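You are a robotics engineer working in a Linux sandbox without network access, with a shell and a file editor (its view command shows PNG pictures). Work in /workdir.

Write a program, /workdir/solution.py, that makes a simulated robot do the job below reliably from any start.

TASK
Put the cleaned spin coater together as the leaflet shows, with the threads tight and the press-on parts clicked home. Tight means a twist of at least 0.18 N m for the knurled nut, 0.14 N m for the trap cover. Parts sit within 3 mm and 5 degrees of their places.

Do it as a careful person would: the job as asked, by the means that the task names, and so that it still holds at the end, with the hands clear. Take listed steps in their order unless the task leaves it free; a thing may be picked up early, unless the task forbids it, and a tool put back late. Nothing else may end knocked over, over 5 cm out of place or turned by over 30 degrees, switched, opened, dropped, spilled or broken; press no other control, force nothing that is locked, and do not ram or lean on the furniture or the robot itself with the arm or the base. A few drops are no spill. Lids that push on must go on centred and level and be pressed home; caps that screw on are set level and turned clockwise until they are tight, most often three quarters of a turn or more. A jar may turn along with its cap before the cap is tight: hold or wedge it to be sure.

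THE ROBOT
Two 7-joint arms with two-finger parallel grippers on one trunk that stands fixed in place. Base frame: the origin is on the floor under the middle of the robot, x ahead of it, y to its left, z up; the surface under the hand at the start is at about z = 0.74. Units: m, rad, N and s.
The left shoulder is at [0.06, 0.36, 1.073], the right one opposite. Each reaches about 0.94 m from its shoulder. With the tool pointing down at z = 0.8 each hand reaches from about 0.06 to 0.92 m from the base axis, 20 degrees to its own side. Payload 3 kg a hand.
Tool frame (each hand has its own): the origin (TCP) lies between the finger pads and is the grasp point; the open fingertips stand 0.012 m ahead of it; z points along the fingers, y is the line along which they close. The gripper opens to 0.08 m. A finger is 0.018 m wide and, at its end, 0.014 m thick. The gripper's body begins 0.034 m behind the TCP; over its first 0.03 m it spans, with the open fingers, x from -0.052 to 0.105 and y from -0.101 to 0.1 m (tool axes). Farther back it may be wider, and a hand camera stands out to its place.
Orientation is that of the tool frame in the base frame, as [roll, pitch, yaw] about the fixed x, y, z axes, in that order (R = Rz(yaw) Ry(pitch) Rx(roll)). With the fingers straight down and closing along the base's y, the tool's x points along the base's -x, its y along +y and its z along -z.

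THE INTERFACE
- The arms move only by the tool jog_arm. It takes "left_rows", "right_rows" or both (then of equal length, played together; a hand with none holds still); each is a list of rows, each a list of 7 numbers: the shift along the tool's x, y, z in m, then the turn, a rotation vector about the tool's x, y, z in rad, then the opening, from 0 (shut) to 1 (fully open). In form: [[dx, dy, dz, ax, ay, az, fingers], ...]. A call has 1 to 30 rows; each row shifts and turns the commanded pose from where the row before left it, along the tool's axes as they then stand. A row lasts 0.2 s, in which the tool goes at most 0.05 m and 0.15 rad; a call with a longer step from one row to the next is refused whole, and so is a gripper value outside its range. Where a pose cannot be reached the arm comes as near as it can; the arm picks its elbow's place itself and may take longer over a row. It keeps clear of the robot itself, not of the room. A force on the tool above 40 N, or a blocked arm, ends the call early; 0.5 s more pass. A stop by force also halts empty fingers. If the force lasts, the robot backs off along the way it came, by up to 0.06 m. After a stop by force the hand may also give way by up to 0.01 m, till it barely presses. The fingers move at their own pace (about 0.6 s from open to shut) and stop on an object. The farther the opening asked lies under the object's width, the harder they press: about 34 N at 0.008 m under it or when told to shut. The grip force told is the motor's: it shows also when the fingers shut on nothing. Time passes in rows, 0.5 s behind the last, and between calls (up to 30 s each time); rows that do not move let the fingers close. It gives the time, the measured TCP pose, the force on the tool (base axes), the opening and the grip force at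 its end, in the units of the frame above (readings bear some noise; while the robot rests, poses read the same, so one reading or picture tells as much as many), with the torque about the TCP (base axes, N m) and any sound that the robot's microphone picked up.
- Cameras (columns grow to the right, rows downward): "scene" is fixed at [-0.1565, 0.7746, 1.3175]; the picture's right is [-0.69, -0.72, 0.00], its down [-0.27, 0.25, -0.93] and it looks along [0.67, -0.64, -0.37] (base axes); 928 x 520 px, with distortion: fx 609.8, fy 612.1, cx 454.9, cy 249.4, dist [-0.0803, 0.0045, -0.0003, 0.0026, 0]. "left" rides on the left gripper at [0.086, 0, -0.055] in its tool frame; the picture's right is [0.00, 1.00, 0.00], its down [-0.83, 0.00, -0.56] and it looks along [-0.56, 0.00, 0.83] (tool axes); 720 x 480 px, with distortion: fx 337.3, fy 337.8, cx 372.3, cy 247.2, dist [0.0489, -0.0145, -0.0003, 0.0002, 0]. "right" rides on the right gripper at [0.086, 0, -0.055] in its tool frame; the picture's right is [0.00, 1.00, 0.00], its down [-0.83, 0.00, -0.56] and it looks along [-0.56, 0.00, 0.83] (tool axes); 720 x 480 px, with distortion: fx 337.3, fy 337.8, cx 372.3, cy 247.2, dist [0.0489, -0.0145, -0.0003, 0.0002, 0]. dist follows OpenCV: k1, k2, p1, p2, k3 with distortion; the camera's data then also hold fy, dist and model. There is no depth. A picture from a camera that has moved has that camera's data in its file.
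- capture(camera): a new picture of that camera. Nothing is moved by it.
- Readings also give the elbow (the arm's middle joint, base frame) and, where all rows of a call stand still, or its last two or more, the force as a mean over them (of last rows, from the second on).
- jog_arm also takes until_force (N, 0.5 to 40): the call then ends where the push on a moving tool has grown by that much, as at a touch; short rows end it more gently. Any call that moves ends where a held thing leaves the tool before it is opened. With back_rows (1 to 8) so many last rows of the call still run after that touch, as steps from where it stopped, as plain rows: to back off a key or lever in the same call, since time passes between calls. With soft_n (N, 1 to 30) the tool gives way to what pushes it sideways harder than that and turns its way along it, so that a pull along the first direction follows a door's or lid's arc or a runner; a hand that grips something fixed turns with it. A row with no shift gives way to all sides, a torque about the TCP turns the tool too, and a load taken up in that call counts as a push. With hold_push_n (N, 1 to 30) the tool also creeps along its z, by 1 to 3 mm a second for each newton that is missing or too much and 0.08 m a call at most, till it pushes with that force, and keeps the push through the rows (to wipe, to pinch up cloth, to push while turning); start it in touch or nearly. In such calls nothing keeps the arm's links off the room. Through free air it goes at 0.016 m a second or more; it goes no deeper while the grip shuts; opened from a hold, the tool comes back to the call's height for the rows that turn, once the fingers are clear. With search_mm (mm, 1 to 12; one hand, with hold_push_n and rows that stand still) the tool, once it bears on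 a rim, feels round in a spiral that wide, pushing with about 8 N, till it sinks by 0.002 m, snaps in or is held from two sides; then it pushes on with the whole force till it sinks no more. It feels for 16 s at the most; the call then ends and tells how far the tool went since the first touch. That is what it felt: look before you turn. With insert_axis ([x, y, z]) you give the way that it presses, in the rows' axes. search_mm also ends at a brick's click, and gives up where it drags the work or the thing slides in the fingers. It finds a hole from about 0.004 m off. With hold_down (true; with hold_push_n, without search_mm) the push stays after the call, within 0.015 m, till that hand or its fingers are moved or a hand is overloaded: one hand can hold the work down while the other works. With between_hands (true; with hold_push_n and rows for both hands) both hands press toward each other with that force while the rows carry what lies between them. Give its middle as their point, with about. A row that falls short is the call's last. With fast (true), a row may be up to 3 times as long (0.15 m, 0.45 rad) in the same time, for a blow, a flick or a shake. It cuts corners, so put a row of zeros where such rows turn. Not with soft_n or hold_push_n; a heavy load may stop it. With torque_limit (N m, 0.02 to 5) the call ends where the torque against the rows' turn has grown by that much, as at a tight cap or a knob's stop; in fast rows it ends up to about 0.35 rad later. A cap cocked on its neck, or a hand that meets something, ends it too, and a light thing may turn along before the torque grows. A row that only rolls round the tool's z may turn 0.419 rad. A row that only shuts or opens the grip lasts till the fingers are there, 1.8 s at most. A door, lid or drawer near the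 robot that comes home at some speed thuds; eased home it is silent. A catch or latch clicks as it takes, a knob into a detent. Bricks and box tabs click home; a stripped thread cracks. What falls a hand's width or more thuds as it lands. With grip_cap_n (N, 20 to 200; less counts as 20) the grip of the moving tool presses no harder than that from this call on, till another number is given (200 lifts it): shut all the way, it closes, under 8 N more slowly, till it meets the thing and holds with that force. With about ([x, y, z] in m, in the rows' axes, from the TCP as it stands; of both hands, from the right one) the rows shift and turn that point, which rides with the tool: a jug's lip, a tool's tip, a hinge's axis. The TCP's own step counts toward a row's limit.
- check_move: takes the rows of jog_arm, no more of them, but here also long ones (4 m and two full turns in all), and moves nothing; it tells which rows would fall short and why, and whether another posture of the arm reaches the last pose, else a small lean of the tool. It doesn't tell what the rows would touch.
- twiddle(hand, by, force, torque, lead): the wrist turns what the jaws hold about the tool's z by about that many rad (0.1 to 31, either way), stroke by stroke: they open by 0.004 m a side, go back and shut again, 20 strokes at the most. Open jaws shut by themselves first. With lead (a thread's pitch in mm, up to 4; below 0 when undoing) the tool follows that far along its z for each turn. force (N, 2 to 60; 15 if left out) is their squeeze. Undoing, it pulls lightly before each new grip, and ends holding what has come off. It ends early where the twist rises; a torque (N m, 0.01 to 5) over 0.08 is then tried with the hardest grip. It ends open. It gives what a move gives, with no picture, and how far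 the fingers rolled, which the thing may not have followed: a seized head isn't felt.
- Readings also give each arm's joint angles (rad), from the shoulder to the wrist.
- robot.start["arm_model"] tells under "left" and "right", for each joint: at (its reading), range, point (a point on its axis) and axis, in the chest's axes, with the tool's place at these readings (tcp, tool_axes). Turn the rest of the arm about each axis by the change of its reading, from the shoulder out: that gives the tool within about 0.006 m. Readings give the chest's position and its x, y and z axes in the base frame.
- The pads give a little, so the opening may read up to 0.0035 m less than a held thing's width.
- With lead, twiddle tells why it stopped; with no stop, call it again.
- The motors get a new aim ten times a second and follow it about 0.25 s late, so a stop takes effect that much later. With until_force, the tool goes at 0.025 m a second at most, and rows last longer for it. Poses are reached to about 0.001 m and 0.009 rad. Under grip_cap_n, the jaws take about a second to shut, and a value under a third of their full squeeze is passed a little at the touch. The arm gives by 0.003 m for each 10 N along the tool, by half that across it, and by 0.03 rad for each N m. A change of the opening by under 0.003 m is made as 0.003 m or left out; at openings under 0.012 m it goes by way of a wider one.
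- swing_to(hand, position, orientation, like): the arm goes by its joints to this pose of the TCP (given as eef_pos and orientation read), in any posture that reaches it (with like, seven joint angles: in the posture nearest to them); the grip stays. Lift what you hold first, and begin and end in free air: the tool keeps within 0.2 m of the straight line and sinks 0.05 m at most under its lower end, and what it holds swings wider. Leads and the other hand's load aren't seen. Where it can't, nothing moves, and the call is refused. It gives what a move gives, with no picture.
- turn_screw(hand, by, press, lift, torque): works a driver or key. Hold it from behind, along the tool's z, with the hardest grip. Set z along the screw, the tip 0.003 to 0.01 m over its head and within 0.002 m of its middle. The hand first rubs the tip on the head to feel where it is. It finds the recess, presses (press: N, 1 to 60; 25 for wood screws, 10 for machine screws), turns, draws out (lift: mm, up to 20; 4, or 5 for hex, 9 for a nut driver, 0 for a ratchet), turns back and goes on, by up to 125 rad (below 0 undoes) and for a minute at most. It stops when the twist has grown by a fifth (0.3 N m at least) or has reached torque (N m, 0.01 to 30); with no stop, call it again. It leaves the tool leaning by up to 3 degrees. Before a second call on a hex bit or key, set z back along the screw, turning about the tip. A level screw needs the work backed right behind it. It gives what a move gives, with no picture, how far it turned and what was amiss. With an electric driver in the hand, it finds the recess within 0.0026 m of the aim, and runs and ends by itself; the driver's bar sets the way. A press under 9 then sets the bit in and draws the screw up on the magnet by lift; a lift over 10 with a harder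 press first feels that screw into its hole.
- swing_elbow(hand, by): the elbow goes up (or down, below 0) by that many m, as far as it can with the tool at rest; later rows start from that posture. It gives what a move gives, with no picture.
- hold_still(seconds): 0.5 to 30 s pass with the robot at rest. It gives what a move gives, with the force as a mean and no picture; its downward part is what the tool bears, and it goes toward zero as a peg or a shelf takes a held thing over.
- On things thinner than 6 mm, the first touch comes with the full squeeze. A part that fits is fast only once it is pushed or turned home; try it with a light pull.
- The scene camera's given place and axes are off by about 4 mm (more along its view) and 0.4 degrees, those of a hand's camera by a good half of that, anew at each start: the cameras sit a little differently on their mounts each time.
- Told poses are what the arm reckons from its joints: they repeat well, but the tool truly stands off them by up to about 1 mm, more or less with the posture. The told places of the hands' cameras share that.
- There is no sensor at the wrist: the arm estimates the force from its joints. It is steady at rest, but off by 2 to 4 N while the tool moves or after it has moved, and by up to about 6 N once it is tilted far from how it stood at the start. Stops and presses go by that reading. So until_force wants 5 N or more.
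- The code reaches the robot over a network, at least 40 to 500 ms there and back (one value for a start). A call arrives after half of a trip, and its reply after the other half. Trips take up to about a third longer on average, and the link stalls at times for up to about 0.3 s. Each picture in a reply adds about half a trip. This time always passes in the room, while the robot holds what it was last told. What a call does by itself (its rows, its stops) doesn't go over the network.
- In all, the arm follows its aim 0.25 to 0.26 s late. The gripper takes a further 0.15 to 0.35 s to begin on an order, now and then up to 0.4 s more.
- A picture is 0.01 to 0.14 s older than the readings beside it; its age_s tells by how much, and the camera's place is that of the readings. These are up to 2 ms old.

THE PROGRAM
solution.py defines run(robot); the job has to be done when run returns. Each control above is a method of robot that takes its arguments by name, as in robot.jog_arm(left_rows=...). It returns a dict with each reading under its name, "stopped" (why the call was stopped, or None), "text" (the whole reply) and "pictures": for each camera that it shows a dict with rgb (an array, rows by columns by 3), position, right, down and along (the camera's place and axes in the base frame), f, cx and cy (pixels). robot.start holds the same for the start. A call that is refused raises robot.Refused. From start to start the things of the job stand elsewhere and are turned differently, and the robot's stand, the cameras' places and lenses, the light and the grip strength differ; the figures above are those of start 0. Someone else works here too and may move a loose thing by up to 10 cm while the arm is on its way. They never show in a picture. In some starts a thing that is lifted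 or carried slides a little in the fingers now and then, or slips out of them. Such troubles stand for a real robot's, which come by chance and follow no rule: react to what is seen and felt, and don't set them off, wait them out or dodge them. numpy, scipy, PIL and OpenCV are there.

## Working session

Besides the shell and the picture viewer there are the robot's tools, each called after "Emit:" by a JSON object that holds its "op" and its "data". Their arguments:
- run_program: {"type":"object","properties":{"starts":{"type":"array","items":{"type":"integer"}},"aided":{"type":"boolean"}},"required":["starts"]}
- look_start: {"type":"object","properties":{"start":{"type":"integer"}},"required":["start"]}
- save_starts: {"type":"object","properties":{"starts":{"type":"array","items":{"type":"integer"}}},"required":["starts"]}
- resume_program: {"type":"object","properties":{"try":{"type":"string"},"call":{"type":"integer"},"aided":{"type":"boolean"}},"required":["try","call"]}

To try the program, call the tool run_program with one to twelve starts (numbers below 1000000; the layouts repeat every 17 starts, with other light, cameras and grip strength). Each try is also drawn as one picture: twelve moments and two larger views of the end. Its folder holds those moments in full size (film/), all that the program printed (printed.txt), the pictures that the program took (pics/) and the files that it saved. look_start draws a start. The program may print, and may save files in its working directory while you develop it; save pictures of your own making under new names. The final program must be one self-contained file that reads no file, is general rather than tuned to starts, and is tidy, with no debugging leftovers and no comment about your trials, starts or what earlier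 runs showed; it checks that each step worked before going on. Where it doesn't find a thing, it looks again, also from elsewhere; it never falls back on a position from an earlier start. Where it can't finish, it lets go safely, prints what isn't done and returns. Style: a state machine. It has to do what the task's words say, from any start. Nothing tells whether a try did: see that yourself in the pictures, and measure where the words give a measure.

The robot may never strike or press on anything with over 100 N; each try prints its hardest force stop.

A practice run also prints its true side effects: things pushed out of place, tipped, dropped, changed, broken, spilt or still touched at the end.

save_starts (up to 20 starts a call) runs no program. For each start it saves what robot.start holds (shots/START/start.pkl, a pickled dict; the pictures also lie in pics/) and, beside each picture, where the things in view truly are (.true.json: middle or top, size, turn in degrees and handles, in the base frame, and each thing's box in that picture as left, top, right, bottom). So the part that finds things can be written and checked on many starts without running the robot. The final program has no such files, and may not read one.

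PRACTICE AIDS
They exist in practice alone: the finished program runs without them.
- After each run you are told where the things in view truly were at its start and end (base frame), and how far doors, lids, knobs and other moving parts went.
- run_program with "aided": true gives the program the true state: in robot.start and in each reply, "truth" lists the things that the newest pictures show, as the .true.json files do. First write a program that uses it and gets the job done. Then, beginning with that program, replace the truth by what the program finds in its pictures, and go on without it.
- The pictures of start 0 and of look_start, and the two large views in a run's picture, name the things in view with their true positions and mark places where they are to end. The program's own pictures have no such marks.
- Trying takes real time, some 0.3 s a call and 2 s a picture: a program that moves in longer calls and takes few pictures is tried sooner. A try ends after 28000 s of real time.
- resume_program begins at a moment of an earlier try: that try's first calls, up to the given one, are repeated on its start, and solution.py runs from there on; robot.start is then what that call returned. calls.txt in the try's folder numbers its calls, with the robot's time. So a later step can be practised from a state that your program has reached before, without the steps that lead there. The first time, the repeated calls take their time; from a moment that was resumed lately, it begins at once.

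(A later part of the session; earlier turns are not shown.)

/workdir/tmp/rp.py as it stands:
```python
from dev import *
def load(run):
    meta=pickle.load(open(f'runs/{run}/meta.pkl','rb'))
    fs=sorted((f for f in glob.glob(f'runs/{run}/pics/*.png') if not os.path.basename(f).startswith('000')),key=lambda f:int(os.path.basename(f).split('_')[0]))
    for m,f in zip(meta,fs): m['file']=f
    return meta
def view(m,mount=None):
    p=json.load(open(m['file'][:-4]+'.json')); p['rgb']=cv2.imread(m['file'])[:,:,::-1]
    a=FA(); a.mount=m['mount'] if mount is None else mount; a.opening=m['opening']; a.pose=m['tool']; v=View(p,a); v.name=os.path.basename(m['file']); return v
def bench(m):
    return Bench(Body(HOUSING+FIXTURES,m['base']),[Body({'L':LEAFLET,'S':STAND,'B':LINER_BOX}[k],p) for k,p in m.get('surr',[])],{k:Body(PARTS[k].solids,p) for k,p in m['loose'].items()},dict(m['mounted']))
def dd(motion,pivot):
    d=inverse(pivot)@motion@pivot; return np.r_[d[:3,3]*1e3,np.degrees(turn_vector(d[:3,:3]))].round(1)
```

Emit:
{"op": "run_program", "data": {"starts": [102,105,103,106,110,111,112,114], "aided": false}}

```text
start 102: the program ran to its end; ended at 1604 s after 1019 calls; force stops 0; side effects: none; picture: runs/028_start102/film.png
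truly, at the start (base frame, m): coater base middle [0.66, 0.009, 0.842], turned -87.0 degrees; catch bowl middle [0.722, 0.237, 0.761], turned 0.0 degrees; spindle guard middle [0.679, -0.286, 0.746], turned -167.0 degrees; fragment adapter middle [0.366, -0.317, 0.745], turned 141.0 degrees; splash ring middle [0.818, 0.442, 0.759], turned 104.0 degrees; coater lid middle [0.553, 0.436, 0.753], turned -6.0 degrees; post sleeve middle [0.504, -0.436, 0.769], turned 83.0 degrees; dispense arm middle [0.856, 0.097, 0.748], turned 138.0 degrees; syringe filter middle [0.796, -0.191, 0.762], turned 36.0 degrees; bronze element middle [0.793, -0.421, 0.752], turned -33.0 degrees; waste jar middle [0.67, -0.194, 0.765], turned -28.0 degrees; medium chuck middle [0.804, -0.064, 0.751], turned 144.0 degrees; small chuck middle [0.746, -0.561, 0.751], turned 58.0 degrees; large chuck middle [0.599, -0.303, 0.751], turned 81.0 degrees; knurled nut middle [0.647, -0.498, 0.748], turned 7.0 degrees; resist syringe middle [0.482, -0.171, 0.751], turned -161.0 degrees
truly, at the end (base frame, m): coater base middle [0.626, 0.094, 0.842], turned -87.0 degrees; catch bowl middle [0.623, 0.151, 0.824], turned 83.0 degrees; splash ring middle [0.624, 0.15, 0.857], turned 97.0 degrees; coater lid middle [0.624, 0.15, 0.884], turned -44.0 degrees; post sleeve middle [0.629, 0.047, 0.882], turned -153.0 degrees; dispense arm middle [0.627, 0.099, 0.919], turned -88.0 degrees; syringe filter middle [0.626, 0.151, 0.923], turned 88.0 degrees; waste jar middle [0.621, -0.017, 0.828], turned -16.0 degrees; medium chuck middle [0.691, 0.05, 0.814], turned -72.0 degrees; small chuck middle [0.569, 0.043, 0.814], turned 104.0 degrees; knurled nut middle [0.629, 0.047, 0.935], turned 42.0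 degrees; resist syringe middle [0.626, 0.151, 0.974], turned 153.0 degrees; syringe head middle [0.626, 0.151, 1.014], turned -26.0 degrees; trap cover middle [0.69, -0.013, 0.824], turned -79.0 degrees; vent cap middle [0.621, -0.017, 0.853], turned -55.0 degrees; speed knob middle [0.566, -0.02, 0.814], turned 173.0 degrees
The spin coater is put together.

start 105: the program ran to its end; ended at 2248 s after 1517 calls; force stops 0; side effects: none; picture: runs/028_start105/film.png
truly, at the start (base frame, m): coater base middle [0.856, -0.218, 0.842], turned -15.0 degrees; catch bowl middle [0.466, -0.179, 0.761], turned 89.0 degrees; spindle guard middle [0.61, -0.014, 0.746], turned -78.0 degrees; fragment adapter middle [0.843, 0.033, 0.745], turned 43.0 degrees; splash ring middle [0.53, -0.331, 0.759], turned 90.0 degrees; coater lid middle [0.693, -0.416, 0.753], turned -100.0 degrees; post sleeve middle [0.681, 0.268, 0.769], turned 11.0 degrees; dispense arm middle [0.49, -0.452, 0.748], turned -23.0 degrees; syringe filter middle [0.684, -0.042, 0.762], turned 40.0 degrees; bronze element middle [0.605, 0.097, 0.752], turned 94.0 degrees; waste jar middle [0.69, 0.414, 0.765], turned 0.0 degrees; medium chuck middle [0.748, 0.367, 0.751], turned -77.0 degrees; small chuck middle [0.612, 0.302, 0.751], turned -176.0 degrees; large chuck middle [0.482, -0.056, 0.751], turned -39.0 degrees; knurled nut middle [0.603, 0.242, 0.748], turned 135.0 degrees; resist syringe middle [0.527, 0.085, 0.751], turned 170.0 degrees
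truly, at the end (base frame, m): coater base middle [0.687, -0.263, 0.842], turned -15.0 degrees; catch bowl middle [0.632, -0.247, 0.824], turned 144.0 degrees; fragment adapter middle [0.631, -0.247, 0.857], turned 27.0 degrees; splash ring middle [0.632, -0.247, 0.857], turned 116.0 degrees; coater lid middle [0.631, -0.246, 0.884], turned -116.0 degrees; post sleeve middle [0.732, -0.276, 0.882], turned -6.0 degrees; dispense arm middle [0.682, -0.261, 0.919], turned -16.0 degrees; syringe filter middle [0.631, -0.246, 0.923], turned -23.0 degrees; waste jar middle [0.79, -0.304, 0.828], turned -125.0 degrees; medium chuck middle [0.748, -0.216, 0.814], turned -83.0 degrees; small chuck middle [0.716, -0.334, 0.814], turned 48.0 degrees; knurled nut middle [0.732, -0.276, 0.935], turned -84.0 degrees; resist syringe middle [0.631, -0.246, 0.974], turned 94.0 degrees; syringe head middle [0.631, -0.246, 1.014], turned -177.0 degrees; trap cover middle [0.808, -0.236, 0.824], turned 18.0 degrees; vent cap middle [0.79, -0.304, 0.853], turned 7.0 degrees
The spin coater is put together.

start 103: the program ran to its end; ended at 1662 s after 947 calls; force stops 0; side effects: none; picture: runs/028_start103/film.png
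truly, at the start (base frame, m): coater base middle [0.486, 0.2, 0.842], turned -14.0 degrees; catch bowl middle [0.571, 0.494, 0.761], turned -78.0 degrees; spindle guard middle [0.749, 0.115, 0.746], turned 136.0 degrees; fragment adapter middle [0.366, 0.028, 0.745], turned -94.0 degrees; splash ring middle [0.831, 0.368, 0.759], turned -157.0 degrees; coater lid middle [0.409, 0.714, 0.753], turned -105.0 degrees; post sleeve middle [0.671, -0.288, 0.769], turned -37.0 degrees; dispense arm middle [0.661, 0.673, 0.748], turned -22.0 degrees; syringe filter middle [0.626, -0.149, 0.762], turned -150.0 degrees; bronze element middle [0.559, -0.098, 0.752], turned 106.0 degrees; waste jar middle [0.518, -0.025, 0.765], turned -60.0 degrees; medium chuck middle [0.672, -0.211, 0.751], turned -42.0 degrees; small chuck middle [0.441, -0.14, 0.751], turned -46.0 degrees; large chuck middle [0.599, -0.027, 0.751], turned -85.0 degrees; knurled nut middle [0.729, 0.046, 0.748], turned -106.0 degrees; syringe head middle [0.577, -0.226, 0.751], turned -13.0 degrees
truly, at the end (base frame, m): coater base middle [0.486, 0.2, 0.842], turned -14.0 degrees; catch bowl middle [0.43, 0.215, 0.824], turned 149.0 degrees; fragment adapter middle [0.43, 0.213, 0.857], turned -68.0 degrees; splash ring middle [0.429, 0.215, 0.857], turned -82.0 degrees; coater lid middle [0.429, 0.216, 0.884], turned -169.0 degrees; post sleeve middle [0.531, 0.189, 0.882], turned 90.0 degrees; dispense arm middle [0.481, 0.203, 0.919], turned -15.0 degrees; syringe filter middle [0.43, 0.216, 0.923], turned -104.0 degrees; waste jar middle [0.59, 0.163, 0.828], turned -67.0 degrees; medium chuck middle [0.546, 0.25, 0.814], turned -134.0 degrees; small chuck middle [0.518, 0.131, 0.814], turned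 -60.0 degrees; knurled nut middle [0.531, 0.189, 0.935], turned -123.0 degrees; resist syringe middle [0.43, 0.216, 0.974], turned -63.0 degrees; syringe head middle [0.43, 0.216, 1.014], turned 23.0 degrees; trap cover middle [0.606, 0.231, 0.824], turned -2.0 degrees; vent cap middle [0.59, 0.163, 0.853], turned -30.0 degrees
lid: it does not lie between the fingers
post sleeve: stopped in row 4 (right hand): the held thing left the tool; the commanded pose is now the measured one
The spin coater is put together.

start 106: the program ran to its end; ended at 1225 s after 782 calls; force stops 0; side effects: none; picture: runs/028_start106/film.png
truly, at the start (base frame, m): coater base middle [0.585, 0.091, 0.842], turned -90.0 degrees; catch bowl middle [0.522, 0.339, 0.761], turned -80.0 degrees; spindle guard middle [0.668, -0.196, 0.746], turned -84.0 degrees; fragment adapter middle [0.76, 0.1, 0.745], turned 75.0 degrees; splash ring middle [0.833, 0.272, 0.759], turned -107.0 degrees; coater lid middle [0.591, 0.567, 0.753], turned -155.0 degrees; post sleeve middle [0.422, 0.015, 0.769], turned 135.0 degrees; dispense arm middle [0.803, 0.457, 0.748], turned 164.0 degrees; syringe filter middle [0.781, -0.136, 0.766], turned -96.0 degrees; bronze element middle [0.723, -0.071, 0.752], turned -19.0 degrees; waste jar middle [0.597, -0.267, 0.765], turned -76.0 degrees; medium chuck middle [0.448, 0.126, 0.751], turned -51.0 degrees; small chuck middle [0.37, -0.199, 0.751], turned 50.0 degrees; large chuck middle [0.554, -0.143, 0.751], turned 88.0 degrees; knurled nut middle [0.638, -0.098, 0.748], turned 111.0 degrees; resist syringe middle [0.558, -0.341, 0.751], turned -31.0 degrees
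truly, at the end (base frame, m): coater base middle [0.585, 0.091, 0.842], turned -90.0 degrees; catch bowl middle [0.585, 0.148, 0.824], turned -31.0 degrees; splash ring middle [0.585, 0.148, 0.857], turned -106.0 degrees; coater lid middle [0.585, 0.148, 0.884], turned 165.0 degrees; post sleeve middle [0.585, 0.043, 0.882], turned 164.0 degrees; dispense arm middle [0.585, 0.096, 0.919], turned -91.0 degrees; syringe filter middle [0.586, 0.148, 0.923], turned -39.0 degrees; waste jar middle [0.573, -0.019, 0.828], turned 125.0 degrees; medium chuck middle [0.647, 0.044, 0.814], turned 69.0 degrees; small chuck middle [0.525, 0.044, 0.814], turned -130.0 degrees; knurled nut middle [0.585, 0.044, 0.935], turned 62.0 degrees; syringe head middle [0.585, 0.148, 1.014], turned -111.0 degrees; trap cover middle [0.643, -0.019, 0.824], turned 122.0 degrees; vent cap middle [0.573, -0.019, 0.853], turned -67.0 degrees; speed knob middle [0.519, -0.019, 0.814], turned -55.0 degrees
The spin coater is put together.

start 110: the program ran to its end; ended at 1587 s after 879 calls; force stops 0; side effects: none; picture: runs/028_start110/film.png
truly, at the start (base frame, m): coater base middle [0.561, 0.037, 0.842], turned -180.0 degrees; catch bowl middle [0.611, 0.234, 0.761], turned -103.0 degrees; spindle guard middle [0.654, -0.213, 0.746], turned 152.0 degrees; fragment adapter middle [0.568, -0.413, 0.745], turned -104.0 degrees; splash ring middle [0.892, 0.186, 0.759], turned 9.0 degrees; coater lid middle [0.558, 0.482, 0.753], turned 107.0 degrees; post sleeve middle [0.756, -0.503, 0.769], turned 87.0 degrees; dispense arm middle [0.824, 0.423, 0.748], turned -3.0 degrees; syringe filter middle [0.759, 0.167, 0.762], turned -22.0 degrees; bronze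 element middle [0.506, -0.259, 0.752], turned 98.0 degrees; waste jar middle [0.645, -0.537, 0.765], turned -25.0 degrees; medium chuck middle [0.503, -0.152, 0.751], turned -174.0 degrees; small chuck middle [0.54, -0.337, 0.751], turned -135.0 degrees; large chuck middle [0.806, -0.109, 0.751], turned -155.0 degrees; knurled nut middle [0.361, -0.3, 0.748], turned 53.0 degrees; resist syringe middle [0.795, -0.424, 0.751], turned 41.0 degrees
truly, at the end (base frame, m): coater base middle [0.561, 0.037, 0.842], turned -180.0 degrees; catch bowl middle [0.619, 0.038, 0.824], turned -112.0 degrees; splash ring middle [0.618, 0.038, 0.857], turned 111.0 degrees; coater lid middle [0.619, 0.038, 0.884], turned 68.0 degrees; post sleeve middle [0.514, 0.038, 0.882], turned 146.0 degrees; dispense arm middle [0.567, 0.038, 0.919], turned -179.0 degrees; syringe filter middle [0.619, 0.038, 0.923], turned 14.0 degrees; waste jar middle [0.451, 0.049, 0.828], turned 105.0 degrees; medium chuck middle [0.514, -0.025, 0.814], turned 106.0 degrees; small chuck middle [0.514, 0.097, 0.814], turned -3.0 degrees; knurled nut middle [0.514, 0.037, 0.935], turned 61.0 degrees; syringe head middle [0.619, 0.038, 1.014], turned -26.0 degrees; trap cover middle [0.451, -0.021, 0.824], turned 150.0 degrees; vent cap middle [0.451, 0.049, 0.853], turned -93.0 degrees; speed knob middle [0.451, 0.103, 0.814], turned 32.0 degrees
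small chuck: it is not where it was seen
The spin coater is put together.

start 111: the program ran to its end; ended at 2790 s after 1721 calls; force stops 0; side effects: none; picture: runs/028_start111/film.png
truly, at the start (base frame, m): coater base middle [0.578, 0.143, 0.842], turned -87.0 degrees; catch bowl middle [0.555, 0.381, 0.761], turned -90.0 degrees; spindle guard middle [0.377, 0.192, 0.746], turned -5.0 degrees; fragment adapter middle [0.688, -0.367, 0.745], turned -125.0 degrees; splash ring middle [0.781, 0.348, 0.759], turned -104.0 degrees; coater lid middle [0.594, 0.547, 0.753], turned -77.0 degrees; post sleeve middle [0.449, -0.076, 0.769], turned -3.0 degrees; dispense arm middle [0.422, 0.325, 0.748], turned 62.0 degrees; syringe filter middle [0.774, -0.287, 0.762], turned -78.0 degrees; bronze element middle [0.376, -0.32, 0.752], turned 34.0 degrees; waste jar middle [0.531, -0.07, 0.765], turned -52.0 degrees; medium chuck middle [0.425, 0.022, 0.751], turned -135.0 degrees; small chuck middle [0.506, -0.352, 0.751], turned -126.0 degrees; large chuck middle [0.481, -0.173, 0.751], turned 30.0 degrees; knurled nut middle [0.626, -0.189, 0.748], turned -175.0 degrees; resist syringe middle [0.669, -0.209, 0.751], turned 87.0 degrees
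truly, at the end (base frame, m): coater base middle [0.578, 0.143, 0.842], turned -87.0 degrees; catch bowl middle [0.576, 0.201, 0.824], turned -48.0 degrees; splash ring middle [0.576, 0.201, 0.857], turned -105.0 degrees; coater lid middle [0.576, 0.201, 0.884], turned -94.0 degrees; post sleeve middle [0.581, 0.095, 0.882], turned 61.0 degrees; dispense arm middle [0.579, 0.148, 0.919], turned -89.0 degrees; syringe filter middle [0.577, 0.201, 0.923], turned -14.0 degrees; waste jar middle [0.572, 0.032, 0.828], turned -39.0 degrees; medium chuck middle [0.642, 0.099, 0.814], turned -162.0 degrees; small chuck middle [0.52, 0.093, 0.814], turned 93.0 degrees; knurled nut middle [0.58, 0.096, 0.935], turned 167.0 degrees; resist syringe middle [0.577, 0.201, 0.974], turned -57.0 degrees; syringe head middle [0.577, 0.201, 1.014], turned 16.0 degrees; trap cover middle [0.641, 0.036, 0.824], turned 106.0 degrees; vent cap middle [0.572, 0.032, 0.853], turned -160.0 degrees; speed knob middle [0.517, 0.03, 0.814], turned 18.0 degrees
catch bowl: it is not where it was seen
splash ring: stopped in row 5 (left hand): the held thing left the tool; the commanded pose is now the measured one
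lid: stopped in row 2 (left hand): the held thing left the tool; the commanded pose is now the measured one
lid: stopped (left hand): the held thing left the tool; the commanded pose is now the measured one
vent cap: there is no way to put it in as it is held
small chuck: stopped (right hand): the held thing left the tool; the commanded pose is now the measured one
small chuck: stopped (left hand): the held thing left the tool; the commanded pose is now the measured one
medium chuck: there is no way to put it in as it is held
resist syringe: stopped in row 8 (right hand): the held thing left the tool; the commanded pose is now the measured one
The spin coater is put together.

start 112: the program ran to its end; ended at 1230 s after 708 calls; force stops 0; side effects: none; picture: runs/028_start112/film.png
truly, at the start (base frame, m): coater base middle [0.585, 0.091, 0.842], turned -90.0 degrees; catch bowl middle [0.511, 0.316, 0.761], turned -177.0 degrees; spindle guard middle [0.388, -0.035, 0.746], turned 171.0 degrees; fragment adapter middle [0.754, 0.036, 0.745], turned 98.0 degrees; splash ring middle [0.899, 0.376, 0.759], turned -78.0 degrees; coater lid middle [0.447, 0.532, 0.753], turned 61.0 degrees; post sleeve middle [0.612, -0.234, 0.769], turned 48.0 degrees; dispense arm middle [0.569, 0.523, 0.748], turned -64.0 degrees; syringe filter middle [0.586, -0.153, 0.762], turned -158.0 degrees; bronze element middle [0.456, -0.456, 0.752], turned -77.0 degrees; waste jar middle [0.539, -0.26, 0.765], turned -3.0 degrees; medium chuck middle [0.686, -0.331, 0.751], turned 151.0 degrees; small chuck middle [0.571, -0.352, 0.751], turned -66.0 degrees; large chuck middle [0.4, 0.123, 0.751], turned -127.0 degrees; knurled nut middle [0.472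, -0.236, 0.748], turned -40.0 degrees; resist syringe middle [0.508, -0.128, 0.751], turned -35.0 degrees
truly, at the end (base frame, m): coater base middle [0.585, 0.091, 0.842], turned -90.0 degrees; catch bowl middle [0.73, 0.172, 0.792], turned -137.0 degrees; spindle guard middle [0.388, -0.035, 0.746], turned 171.0 degrees; fragment adapter middle [0.754, 0.036, 0.745], turned 98.0 degrees; splash ring middle [0.899, 0.376, 0.759], turned -78.0 degrees; coater lid middle [0.447, 0.532, 0.753], turned 61.0 degrees; post sleeve middle [0.612, -0.234, 0.769], turned 48.0 degrees; dispense arm middle [0.569, 0.523, 0.748], turned -64.0 degrees; syringe filter middle [0.586, -0.153, 0.762], turned -158.0 degrees; bronze element middle [0.456, -0.456, 0.752], turned -77.0 degrees; waste jar middle [0.539, -0.26, 0.765], turned -3.0 degrees; medium chuck middle [0.686, -0.331, 0.751], turned 151.0 degrees; small chuck middle [0.571, -0.352, 0.751], turned -66.0 degrees; large chuck middle [0.4, 0.123, 0.751], turned -127.0 degrees; knurled nut middle [0.472, -0.236, 0.748], turned -40.0 degrees; resist syringe middle [0.508, -0.128, 0.751], turned -35.0 degrees
catch bowl: stopped in row 4 (left hand): the held thing left the tool; the commanded pose is now the measured one
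catch bowl: stopped (left hand): the held thing left the tool; the commanded pose is now the measured one
catch bowl: there is no way to take it
catch bowl: there is no way to take it
catch bowl: there is no way to take it
catch bowl: there is no way to take it
catch bowl: there is no way to take it
Not done: catch bowl, spindle guard, large chuck, fragment adapter, splash ring, lid, speed knob, waste jar, bronze element, vent cap, trap cover, small chuck, medium chuck, post sleeve, dispense arm, knurled nut, syringe filter, resist syringe, syringe head.

start 114: the program ran to its end; ended at 1337 s after 791 calls; force stops 1, the hardest at 40 N; side effects: none; picture: runs/028_start114/film.png
truly, at the start (base frame, m): coater base middle [0.459, 0.113, 0.842], turned -63.0 degrees; catch bowl middle [0.533, 0.417, 0.761], turned -94.0 degrees; spindle guard middle [0.523, -0.108, 0.746], turned 12.0 degrees; fragment adapter middle [0.622, -0.206, 0.745], turned 107.0 degrees; splash ring middle [0.725, 0.396, 0.759], turned 120.0 degrees; coater lid middle [0.461, 0.567, 0.753], turned 18.0 degrees; post sleeve middle [0.561, -0.345, 0.769], turned 171.0 degrees; dispense arm middle [0.626, 0.552, 0.748], turned -179.0 degrees; syringe filter middle [0.747, 0.123, 0.762], turned -93.0 degrees; bronze element middle [0.643, 0.163, 0.752], turned 138.0 degrees; waste jar middle [0.685, 0.043, 0.765], turned 41.0 degrees; medium chuck middle [0.674, 0.112, 0.751], turned -29.0 degrees; small chuck middle [0.686, -0.219, 0.751], turned 66.0 degrees; large chuck middle [0.381, -0.389, 0.751], turned -3.0 degrees; knurled nut middle [0.427, -0.163, 0.748], turned 172.0 degrees; resist syringe middle [0.758, -0.247, 0.751], turned 172.0 degrees
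truly, at the end (base frame, m): coater base middle [0.459, 0.113, 0.842], turned -63.0 degrees; catch bowl middle [0.433, 0.165, 0.824], turned -47.0 degrees; splash ring middle [0.434, 0.165, 0.857], turned 137.0 degrees; coater lid middle [0.434, 0.164, 0.884], turned -26.0 degrees; post sleeve middle [0.48, 0.071, 0.882], turned -142.0 degrees; dispense arm middle [0.457, 0.118, 0.919], turned -64.0 degrees; syringe filter middle [0.434, 0.166, 0.923], turned -120.0 degrees; waste jar middle [0.499, 0.009, 0.828], turned 27.0 degrees; medium chuck middle [0.535, 0.099, 0.814], turned -12.0 degrees; small chuck middle [0.426, 0.044, 0.814], turned 93.0 degrees; knurled nut middle [0.48, 0.071, 0.935], turned 177.0 degrees; resist syringe middle [0.434, 0.166, 0.974], turned 136.0 degrees; syringe head middle [0.434, 0.166, 1.014], turned -99.0 degrees; trap cover middle [0.56, 0.041, 0.824], turned -16.0 degrees; vent cap middle [0.499, 0.009, 0.853], turned 83.0 degrees; speed knob middle [0.449, -0.015, 0.814], turned 49.0 degrees
The spin coater is put together.
```

```bash
cd /workdir && cut -c1-220 runs/028_start112/log.txt | head -150
```

```text
SURVEY catch bowl t=0 call=0 pic=0
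CALIBRATE catch bowl t=83 call=70 pic=18
    mount left [-0.3  1.1 -0.5] [-1.9 -2.1 -5.5]
    mount right [-0.7  0.4  0.7] [-2.1 -2.9 -2.2]
FIND catch bowl t=159 call=108 pic=28
    rest resist syringe [ 509.2 -127.9  751.2] tilt 90 like 0.43
    rss 357 cpu 90
    missing ['resist syringe'] 3 base [585.2  90.1 740. ] -90.0
SEEK catch bowl t=159 call=108 pic=28
    rest resist syringe [ 508.8 -127.   751.2] tilt 90 like 0.54
SEEK catch bowl t=221 call=130 pic=33
CHOOSE catch bowl t=221 call=130 pic=33
    plan left tilt 8 room 7.0 catch bowl final True q [ 0.2  0.3 -0.   2.4 -0.1  0.5 -0.5] cpu 4
APPROACH catch bowl t=221 call=130 pic=33
    fit refit d [-0.1 -0.2  0. ] deg [0. 0. 0.] sup 0.72 n 502
GRASP catch bowl t=249 call=139 pic=34
    play {'until_force': 8.0} 7  F [ 1.6  0.6 -1. ] Mz 0.10 op 53.9   
    fit refit d [-0.1  0.2  0.6] deg [0. 0. 0.] sup 0.67 n 959
    fit refit d [-0.2 -0.2  0. ] deg [0. 0. 0.] sup 0.63 n 409
    play {} 4 foot 60.4 off [-74.5 166.3] F [ 1.4  1.2 -0.9] Mz 0.05 op 22.7  row 4 (left hand): the held thing left the tool; the commanded pose is now the  
  !!NOTE catch bowl grasp stopped in row 4 (left hand): the held thing left the tool; the commanded pose is now the measured one
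RECOVER catch bowl t=257 call=145 pic=36
    play {'until_force': 25} 2  F [ 1.4 -0.6 -2.1] Mz 0.01 op 12.1   
SURVEY catch bowl t=262 call=148 pic=36
    fit refit_base d [-0.3  0.3  0.7] deg [0. 0. 0.] sup 0.67 n 13009
FIND catch bowl t=344 call=216 pic=54
    rest catch bowl [506.5 317.9 761.2] tilt 0 like 0.82
    rest catch bowl [506.6 317.9 761.1] tilt 0 like 0.82
    rest catch bowl [ 905.6 -695.5  805. ] tilt 90 like 0.26
    rest catch bowl [748.1 957.7 805. ] tilt 90 like 0.37
    rest catch bowl [559.5 -70.3 805.1] tilt 90 like 0.24
    rest catch bowl [494.8 234.2 867.9] tilt 90 like 0.25
    rest catch bowl [506.6 317.9 761.1] tilt 0 like 0.82
    rss 357 cpu 324
    missing ['catch bowl'] 3 base [585.   90.5 740.7] -90.0
SEEK catch bowl t=344 call=216 pic=54
    rest catch bowl [506.4 317.7 761.4] tilt 0 like 0.80
SEEK catch bowl t=396 call=232 pic=59
CHOOSE catch bowl t=396 call=232 pic=59
    plan left tilt 0 room 7.0 catch bowl final True q [ 0.1  0.2 -0.   2.6 -0.   0.4 -0.4] cpu 1
APPROACH catch bowl t=396 call=232 pic=59
    fit refit d [-0.1  0.   0. ] deg [0. 0. 0.] sup 0.72 n 553
    fit refit d [0. 0. 0.] deg [0. 0. 0.] sup 0.64 n 340
GRASP catch bowl t=412 call=236 pic=60
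    play {'until_force': 8.0} 6  F [ 0.6 -0.8  0.1] Mz -0.04 op 53.9   
    fit refit d [0.  0.  0.3] deg [0. 0. 0.] sup 0.67 n 993
    fit refit d [-0.2 -0.3  0. ] deg [0. 0. 0.] sup 0.61 n 378
    hold [-0.  -0.6 18.7] op 42.5 gf 44.7
BRING catch bowl t=419 call=242 pic=62
  !!NOTE catch bowl bring stopped (left hand): the held thing left the tool; the commanded pose is now the measured one
RECOVER catch bowl t=424 call=244 pic=62
    play {'until_force': 25} 3  F [ 1.1  0.5 -1.8] Mz 0.01 op 12.1   
SURVEY catch bowl t=429 call=247 pic=62
    fit refit_base d [-0.2  0.3  0.9] deg [0. 0. 0.] sup 0.67 n 10336
FIND catch bowl t=512 call=315 pic=80
    rest catch bowl [736.9 168.5 761. ] tilt 180 like 0.31
    rest catch bowl [568.3 238.5 804.9] tilt 90 like 0.16
    rest catch bowl [495.7 162.8 805. ] tilt 90 like 0.21
    rest catch bowl [529.  -48.4 805. ] tilt 90 like 0.17
    rest catch bowl [ 524.3 -913.8  805. ] tilt 90 like 0.23
    rest catch bowl [726.8 808.7 805. ] tilt 90 like 0.19
    rest catch bowl [ 915.9 -354.1  805. ] tilt 90 like 0.33
    rest catch bowl [686.6 176.4 868. ] tilt 90 like 0.18
    rest catch bowl [501.8  69.4 868.1] tilt 90 like 0.24
    rest catch bowl [490.7 190.8 868. ] tilt 90 like 0.16
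    rss 357 cpu 597
    missing ['catch bowl', 'speed knob'] 3 base [584.9  90.8 740.9] -89.9
SEEK catch bowl t=512 call=315 pic=80
    rest catch bowl [ 911.6 -352.4  805. ] tilt 90 like 0.26
SEEK catch bowl t=569 call=335 pic=85
    rest catch bowl [731.  173.3 760.9] tilt 180 like 0.32
SEEK catch bowl t=600 call=357 pic=90
CHOOSE catch bowl t=600 call=357 pic=90
  !!NOTE catch bowl choose there is no way to take it
RECOVER catch bowl t=600 call=357 pic=90
    play {'until_force': 25} 2  F [ 0.8  1.  -0.9] Mz 0.05 op 79.6   
SURVEY catch bowl t=615 call=359 pic=90
    fit refit_base d [ 0.  -0.1  0.8] deg [0. 0. 0.] sup 0.67 n 12086
FIND catch bowl t=700 call=425 pic=108
    rest catch bowl [730.7 171.3 760.9] tilt 180 like 0.39
    rest catch bowl [745.3 171.5 804.9] tilt 90 like 0.21
    rest catch bowl [ 904.8 -695.   805. ] tilt 90 like 0.23
    rest catch bowl [ 932.8 -355.6  805. ] tilt 90 like 0.27
    rest catch bowl [740.8 756.  805. ] tilt 90 like 0.16
    rest catch bowl [ 732.5 -177.1  805. ] tilt 90 like 0.18
    rest catch bowl [705.  997.2 805. ] tilt 90 like 0.19
    rest catch bowl [ 551.6 -913.4  761. ] tilt 180 like 0.19
    rest catch bowl [688.  174.2 868. ] tilt 90 like 0.18
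    rest catch bowl [507.6  51.5 867.8] tilt 90 like 0.23
    rest catch bowl [509.1 183.  868. ] tilt 90 like 0.18
    rest catch bowl [731.  171.5 761. ] tilt 180 like 0.39
    rss 357 cpu 918
    missing ['catch bowl', 'speed knob'] 3 base [584.9  90.7 740.8] -89.9
SEEK catch bowl t=700 call=425 pic=108
    rest catch bowl [728.7 171.8 761.1] tilt 180 like 0.33
SEEK catch bowl t=753 call=442 pic=113
CHOOSE catch bowl t=753 call=442 pic=113
  !!NOTE catch bowl choose there is no way to take it
RECOVER catch bowl t=753 call=442 pic=113
    play {'until_force': 25} 3  F [ 1.2 -0.9 -1.1] Mz 0.12 op 79.6   
SURVEY catch bowl t=766 call=444 pic=113
    fit refit_base d [-0.  -0.   0.8] deg [ 0.  0. -0.] sup 0.67 n 13015
FIND catch bowl t=856 call=513 pic=131
    rest catch bowl [730.8 169.2 761. ] tilt 180 like 0.41
    rest catch bowl [746.3 177.1 804.9] tilt 90 like 0.22
    rest catch bowl [491.8 144.2 805.1] tilt 90 like 0.18
    rest catch bowl [ 905.1 -696.1  805. ] tilt 90 like 0.25
    rest catch bowl [622.5 -70.2 805.1] tilt 90 like 0.16
    rest catch bowl [ 735.8 -140.1  805. ] tilt 90 like 0.16
    rest catch bowl [ 934.4 -354.3  805. ] tilt 90 like 0.19
    rest catch bowl [748.9 957.9 805. ] tilt 90 like 0.26
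    rest catch bowl [ 734.2 -565.3  804.9] tilt 90 like 0.19
    rest catch bowl [892.5 552.  805. ] tilt 90 like 0.18
    rest catch bowl [ 897.5 -566.5  805. ] tilt 90 like 0.18
    rest catch bowl [ 467.7 -563.9  805. ] tilt 90 like 0.19
    rest catch bowl [686.4 160.6 868. ] tilt 90 like 0.22
    rest catch bowl [507.4  33.4 868. ] tilt 90 like 0.19
    rest catch bowl [730.1 168.1 761. ] tilt 180 like 0.41
    rss 357 cpu 1220
    missing ['catch bowl', 'speed knob'] 3 base [584.9  90.7 740.8] -89.9
SEEK catch bowl t=856 call=513 pic=131
    rest catch bowl [728.7 171.7 761.1] tilt 180 like 0.34
SEEK catch bowl t=909 call=529 pic=136
CHOOSE catch bowl t=909 call=529 pic=136
  !!NOTE catch bowl choose there is no way to take it
RECOVER catch bowl t=909 call=529 pic=136
    play {'until_force': 25} 3  F [-0.3 -0.4 -1.1] Mz 0.12 op 79.6   
SURVEY catch bowl t=924 call=531 pic=136
    fit refit_base d [-0.   0.1  0.8] deg [0. 0. 0.] sup 0.68 n 10386
FIND catch bowl t=1009 call=599 pic=154
    rest catch bowl [730.6 168.9 761.1] tilt 180 like 0.37
    rest catch bowl [749.  170.4 804.9] tilt 90 like 0.19
    rest catch bowl [491.8 163.  805. ] tilt 90 like 0.23
    rest catch bowl [ 523.6 -911.   805. ] tilt 90 like 0.22
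    rest catch bowl [ 717.4 -186.9  805. ] tilt 90 like 0.17
    rest catch bowl [ 918.7 -354.   805. ] tilt 90 like 0.33
    rest catch bowl [727. 810. 805.] tilt 90 like 0.19
    rest catch bowl [ 626.8 1033.1  805. ] tilt 90 like 0.32
    rest catch bowl [618.6 752.3 805. ] tilt 90 like 0.23
    rest catch bowl [890.1 561.4 804.9] tilt 90 like 0.20
    rest catch bowl [ 821.9 -315.   804.9] tilt 90 like 0.20
    rest catch bowl [686.7 179.8 868. ] tilt 90 like 0.18
    rest catch bowl [501.8  52.8 868.1] tilt 90 like 0.20
    rest catch bowl [490.8 191.4 868. ] tilt 90 like 0.16
    rss 357 cpu 1645
    missing ['catch bowl', 'speed knob'] 3 base [584.9  90.8 740.8] -89.9
SEEK catch bowl t=1009 call=599 pic=154
    rest catch bowl [728.6 171.5 761. ] tilt 180 like 0.34
SEEK catch bowl t=1062 call=616 pic=159
CHOOSE catch bowl t=1062 call=616 pic=159
```

View /workdir/runs/028_start112/film.png

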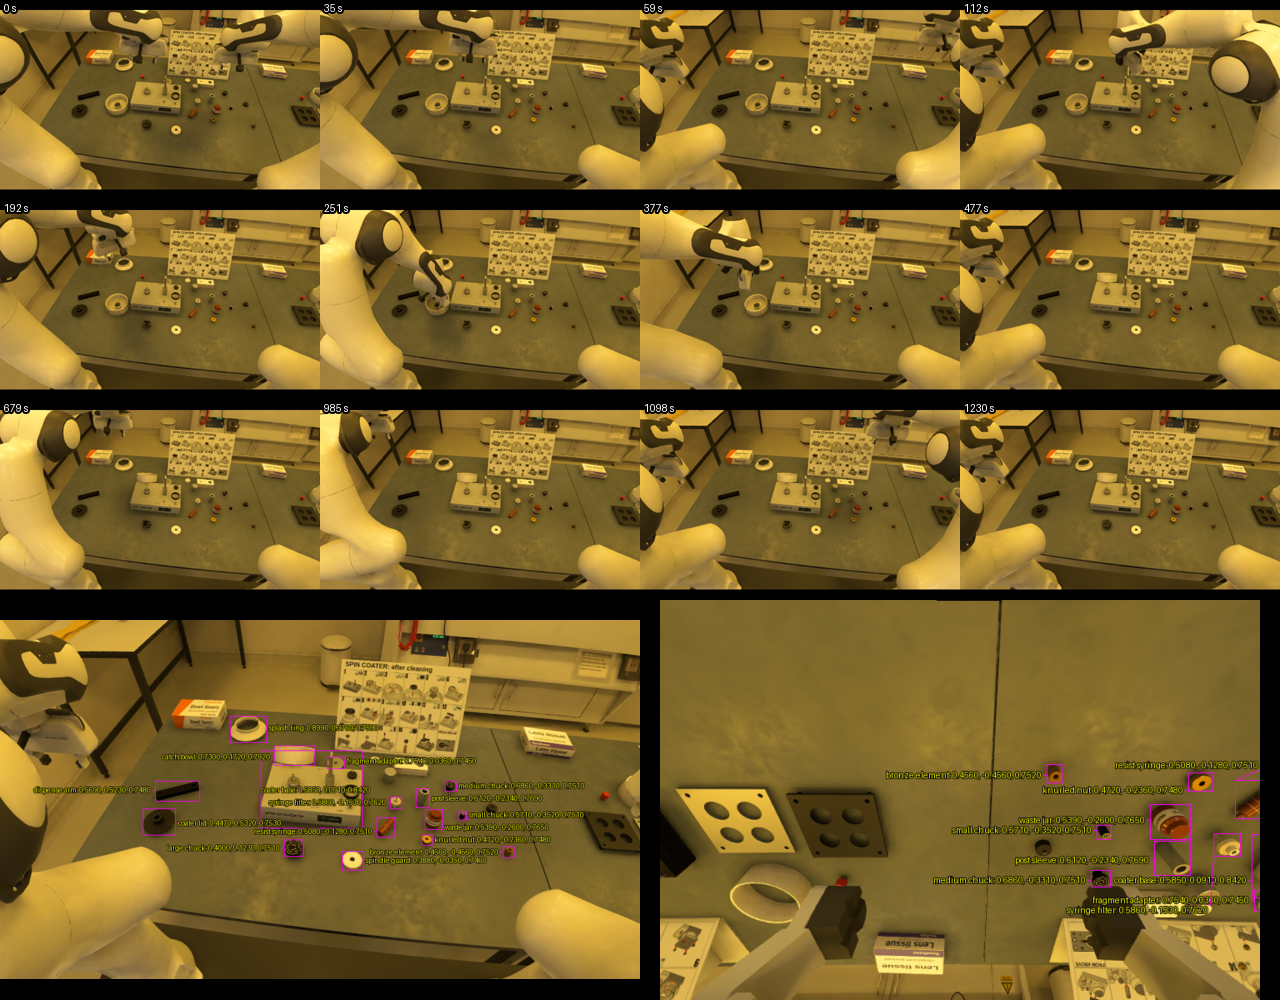

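```bash
cd /workdir && cat tmp/v.py | head -20; python3 tmp/v.py 028_start112 3,4,86,87,88,89 3 640; sed -n 1,140p src/c_catalogue.py
```

```text
# v.py RUN n1,n2,.. cols width : contact sheet of raw pics by number
from rp import *
import sys
run=sys.argv[1]; meta=load(run); ims=[]
for n in sys.argv[2].split(','):
    im=cv2.imread(meta[int(n)-1]['file']); w=int(sys.argv[4]); im=cv2.resize(im,(w,w*2//3),interpolation=cv2.INTER_AREA); cv2.putText(im,n+' '+meta[int(n)-1]['state'],(5,15),0,.5,(0,255,255)); ims.append(im)
c=int(sys.argv[3]); ims+=[ims[0]*0]*(-len(ims)%c)
cv2.imwrite('tmp/a.png',np.vstack([np.hstack(ims[i:i+c]) for i in range(0,len(ims),c)]))


# --------------------------------------------------------------------------------------
# The coater's parts and the things around them. Lengths are in mm, heights from the foot.
# --------------------------------------------------------------------------------------

def drum(radius, top, foot=0, bore=0, chamfer=0, hollow=None, rims=(), **more):
    """A cylinder or tube, with the rims that it has anyway and some more.

    `hollow` is the radius and the depth of a recess in its foot.
    """
    inner, depth = hollow or (bore, 0)
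    own = [(inner, foot), (radius, foot), (radius, top - chamfer), (radius - chamfer, top), (bore, top)]
    section = own + [(bore, foot + depth), (inner, foot + depth)] * bool(hollow)
    return Turned(section, [rim for rim in sorted(set(own)) + list(rims) if rim[0] > 0], **more)


def chuck(radius, grooves):
    marks = [(middle + side, 22.2) for middle in grooves for side in (-0.5, 0.5)]
    return [drum(radius, 22, 15, marks=marks), drum(9.4, 15, hollow=(4.4, 12))]


TABLE = 0.74
DECK = 63
SPINDLE, POST, KNOB_SHAFT = (-58, 0), (47, 0), (110, -66)
JAR_RING, TRAP, SMALL_PEG, MEDIUM_PEG = (110, -12), (110, 58), (47, -60), (47, 62)

HOUSING = [Block((-139, -89, 6), (139, 89, DECK - 0.5))]
FIXTURES = [
    drum(18, 83, DECK, at=SPINDLE, chamfer=2), drum(5.9, 95, 83, at=SPINDLE),
    drum(4, 108, 95, at=SPINDLE, chamfer=1), drum(12.9, 113, DECK, at=POST),
    Block((42, -5, 113), (52, 5, 187)), drum(4, 203.5, 187, at=POST, chamfer=1),
    drum(24, 75, DECK, bore=21, rims=[(21, DECK)], at=JAR_RING),
    drum(14.4, 71.3, DECK, at=TRAP),
    drum(2.9, 85.6, 72, at=TRAP, chamfer=0.8), drum(7, 65, DECK, at=KNOB_SHAFT),
    drum(2.9, 77, 65, at=KNOB_SHAFT, chamfer=0.8),
    drum(4, 75, DECK, at=SMALL_PEG, chamfer=1), drum(4, 75, DECK, at=MEDIUM_PEG, chamfer=1)]

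LEAFLET = [Block((0, -210, 0), (1, 210, 312), lean=np.radians(29))]
LEAFLET_FOOT = [Block((0, -210, 0), (1, 210, 1))]
BESIDE_LEAFLET = [Block((0, low, 0), (1, low + 100, 1)) for low in (-320, 220)]
STAND = [Block((-54, -24, 0), (54, 24, 27))]
LINER_BOX = [Block((-90, -54.5, 0), (90, 54.5, 60))]


@dataclass(eq=False)
class Part:
    """A part, where it belongs and how it is handled."""

    name: str
    solids: list
    tint: tuple           # how much lighter than the table it looks, at least and at most, and how much redder
    place: tuple          # in the base's frame
    mouth: float          # height of its foot over the table as it meets what takes it
    seat: float           # the same when it is home
    grips: tuple          # heights over its foot at which the fingers may take it
    width: float          # between the fingers
    host: str = None      # the part that takes it, if not the base
    rests: float = None   # height of its foot before it is pressed or screwed home
    wall: tuple = None    # radius, height and thickness of a wall that may be pinched
    clicks: bool = False
    pitch: float = 0.0
    tight: float = 0.0    # N m
    offsets: tuple = ()   # places along a bar at which it may be taken
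    tube: bool = False    # both of its ends look alike

    def __post_init__(self):
        self.rests = self.rests or self.seat
        self.home = frame(np.array([*self.place, self.seat]) * MM)
        skin = Body(self.solids, np.eye(4)).skin
        outline = np.c_[np.hypot(skin[:, 0], skin[:, 1]), skin[:, 2]]
        (self.radius, self.height), self.size = outline.max(0), np.ptp(skin, axis=0).max()
        self.stances = [standing(Body(self.solids, frame(rotation=turn((0, slope, 0))))).pose
                        for slope in ([0] if self.offsets else hull_slopes(outline))]

    def radii(self, heights):
        """Its outer radius at each of the heights."""
        radii = np.arange(0, self.radius, 0.25 * MM)
        points = np.stack(np.broadcast_arrays(radii, 0, heights[:, None]), -1).reshape(-1, 3)
        inside = np.min([solid.distance(points) for solid in self.solids], axis=0) < 0
        return (inside.reshape(-1, len(radii)) * radii).max(1)


def hull_slopes(outline):
    """The slopes, from 0 at the foot to pi at the top, of the sides on which a turned body can rest."""
    hull = cv2.convexHull(np.vstack([outline, outline * (-1, 1)]).astype(np.float32))[:, 0]
    sides = np.roll(hull, -1, 0) - hull
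    return sorted({round(abs(np.arctan2(rise, run)), 3) for run, rise in sides if np.hypot(run, rise) > 6.5 * MM})


PARTS = {part.name: part for part in [
    Part("catch bowl",
         [drum(65, 42, bore=62.2, rims=[(62, 4)]), Turned([(21, 0), (63, 0), (63, 4), (21, 4)]),
          drum(21.8, 18, 4, bore=18.5)],
         (0.34, 0.34, 0.05), SPINDLE, 83, 62, (19,), 43.6, wall=(63.6, 40, 2.8)),
    Part("spindle guard", [drum(26, 12, bore=6.5, chamfer=2, hollow=(23, 8))],
         (0.4, 0.75, -0.15), SPINDLE, 87, 75.3, (14,), 52),
    Part("large chuck", chuck(25, (7.5, 14.9, 21.2)),
         (-2, -0.6, 0.04), SPINDLE, 108, 95.6, (22,), 50, rests=97.3, clicks=True),
    Part("fragment adapter", [drum(28.8, 10, bore=2.5, hollow=(25.6, 6), marks=[(4.3, 10.7), (5.9, 10.7)])],
         (0.3, 0.6, -0.07), SPINDLE, 118, 111.6, (13.5,), 57.6, host="large chuck"),
    Part("splash ring",
         [Turned([(58, 0), (61.5, 0), (61.5, 7), (67, 7), (67, 10), (62, 10), (45.5, 26), (45.5, 39),
                  (42, 39), (42, 23), (58, 7)], [(67, 7), (67, 10), (45.5, 26), (45.5, 39), (42, 38.5)])],
         (0.1, 0.1, 0.02), SPINDLE, 104, 97.8, (), 0, host="catch bowl", wall=(43.75, 41.5, 3.5)),
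    Part("lid",
         [drum(46.9, 9.5, 6, bore=8), Turned([(38, 0), (41.5, 0), (41.5, 6), (38, 6)]),
          drum(15, 26.5, 10, bore=8)],
         (-0.84, -0.84, 0.1), SPINDLE, 137, 131, (24,), 30, host="splash ring"),
    Part("speed knob", [drum(11.7, 17.6, hollow=(3.4, 12))],
         (-0.6, -0.43, 0.94), KNOB_SHAFT, 77, 64.5, (16, 20), 23.4, rests=65.8, clicks=True),
    Part("waste jar",
         [Turned([(0, 0), (19, 0), (20, 1), (20, 34), (14, 40), (14, 50), (0, 50)],
                 [(19.3, 0), (20, 15.3), (20, 29), (20, 34), (14, 50)])],
         (-0.47, 0, 0.4), JAR_RING, 75, 62.8, (32, 36), 40),
    Part("bronze element", [drum(9, 24, bore=3.4)],
         (-0.7, -0.25, 0.35), TRAP, 86, 71, (20, 25), 18, tube=True),
    Part("vent cap", [drum(18, 12, hollow=(14.5, 8)), drum(3, 18, 12)],
         (0.35, 0.7, -0.1), JAR_RING, 113, 104.5, (13.5,), 36, host="waste jar", rests=105.7, clicks=True),
    Part("trap cover", [drum(18.5, 42, hollow=(15, 39))],
         (0, 0.55, -0.09), TRAP, 72, 63, (38,), 37, rests=67.5, pitch=1.5, tight=0.14),
    Part("small chuck", [drum(7.5, 22, hollow=(4.4, 12), marks=[(r, 22.2) for r in (1.7, 2.7, 4, 5, 5.9)])],
         (-1.8, -0.6, 0.02), SMALL_PEG, 75, 63, (21, 26), 15),
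    Part("medium chuck", chuck(16, (4.8, 9.55, 13.55)),
         (-1.8, -0.3, 0.05), MEDIUM_PEG, 75, 63, (22, 26), 32),
    Part("post sleeve", [drum(12.5, 58, bore=7.8)],
         (-0.4, 0.4, -0.02), POST, 187, 113, (60,), 25, tube=True),
    Part("dispense arm", [Block((-119, -14, 0), (14, 14, 16), [(0, 5.3, True), (-105, 4.3, False)])],
         (-1.4, -1.4, 0.13), POST, 203.5, 171, (14,), 28, offsets=(-8, -24, -44, -64, -84, -104)),
    Part("knurled nut", [drum(13.3, 16, 7.5, bore=4), drum(9, 7.5, bore=4)],
         (0.1, 0.4, 0.03), POST, 203.5, 187, (15,), 26.6, rests=194.5, pitch=1.25, tight=0.18),
    Part("syringe filter", [drum(3.7, 27), drum(15.1, 34, 27), drum(7.1, 44, 35, bore=3.4)],
         (0.4, 0.5, 0.02), SPINDLE, 187, 160, (37.5,), 30, host="dispense arm"),
    Part("resist syringe",
         [Turned([(0, 0), (2.7, 0), (2.7, 8), (11, 12), (11, 73.6), (0, 73.6)],
                 [(2.7, 0), (11, 12), (11, 73.6)],
                 [(11, h + side) for h in (23.5, 33.5, 43.5, 53.5) for side in (-0.4, 0.4)])],
         (-0.5, -0.4, 0.6), SPINDLE, 205, 197, (45, 58, 32, 66), 22, host="syringe filter", rests=199, clicks=True),
    Part("syringe head", [drum(14.5, 14.7, hollow=(11.4, 8)), drum(3, 22.2, 15.5)],
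         (-1.8, -0.55, 0.08), SPINDLE, 271, 263, (13.5,), 29, host="resist syringe", rests=269, clicks=True)]}
```

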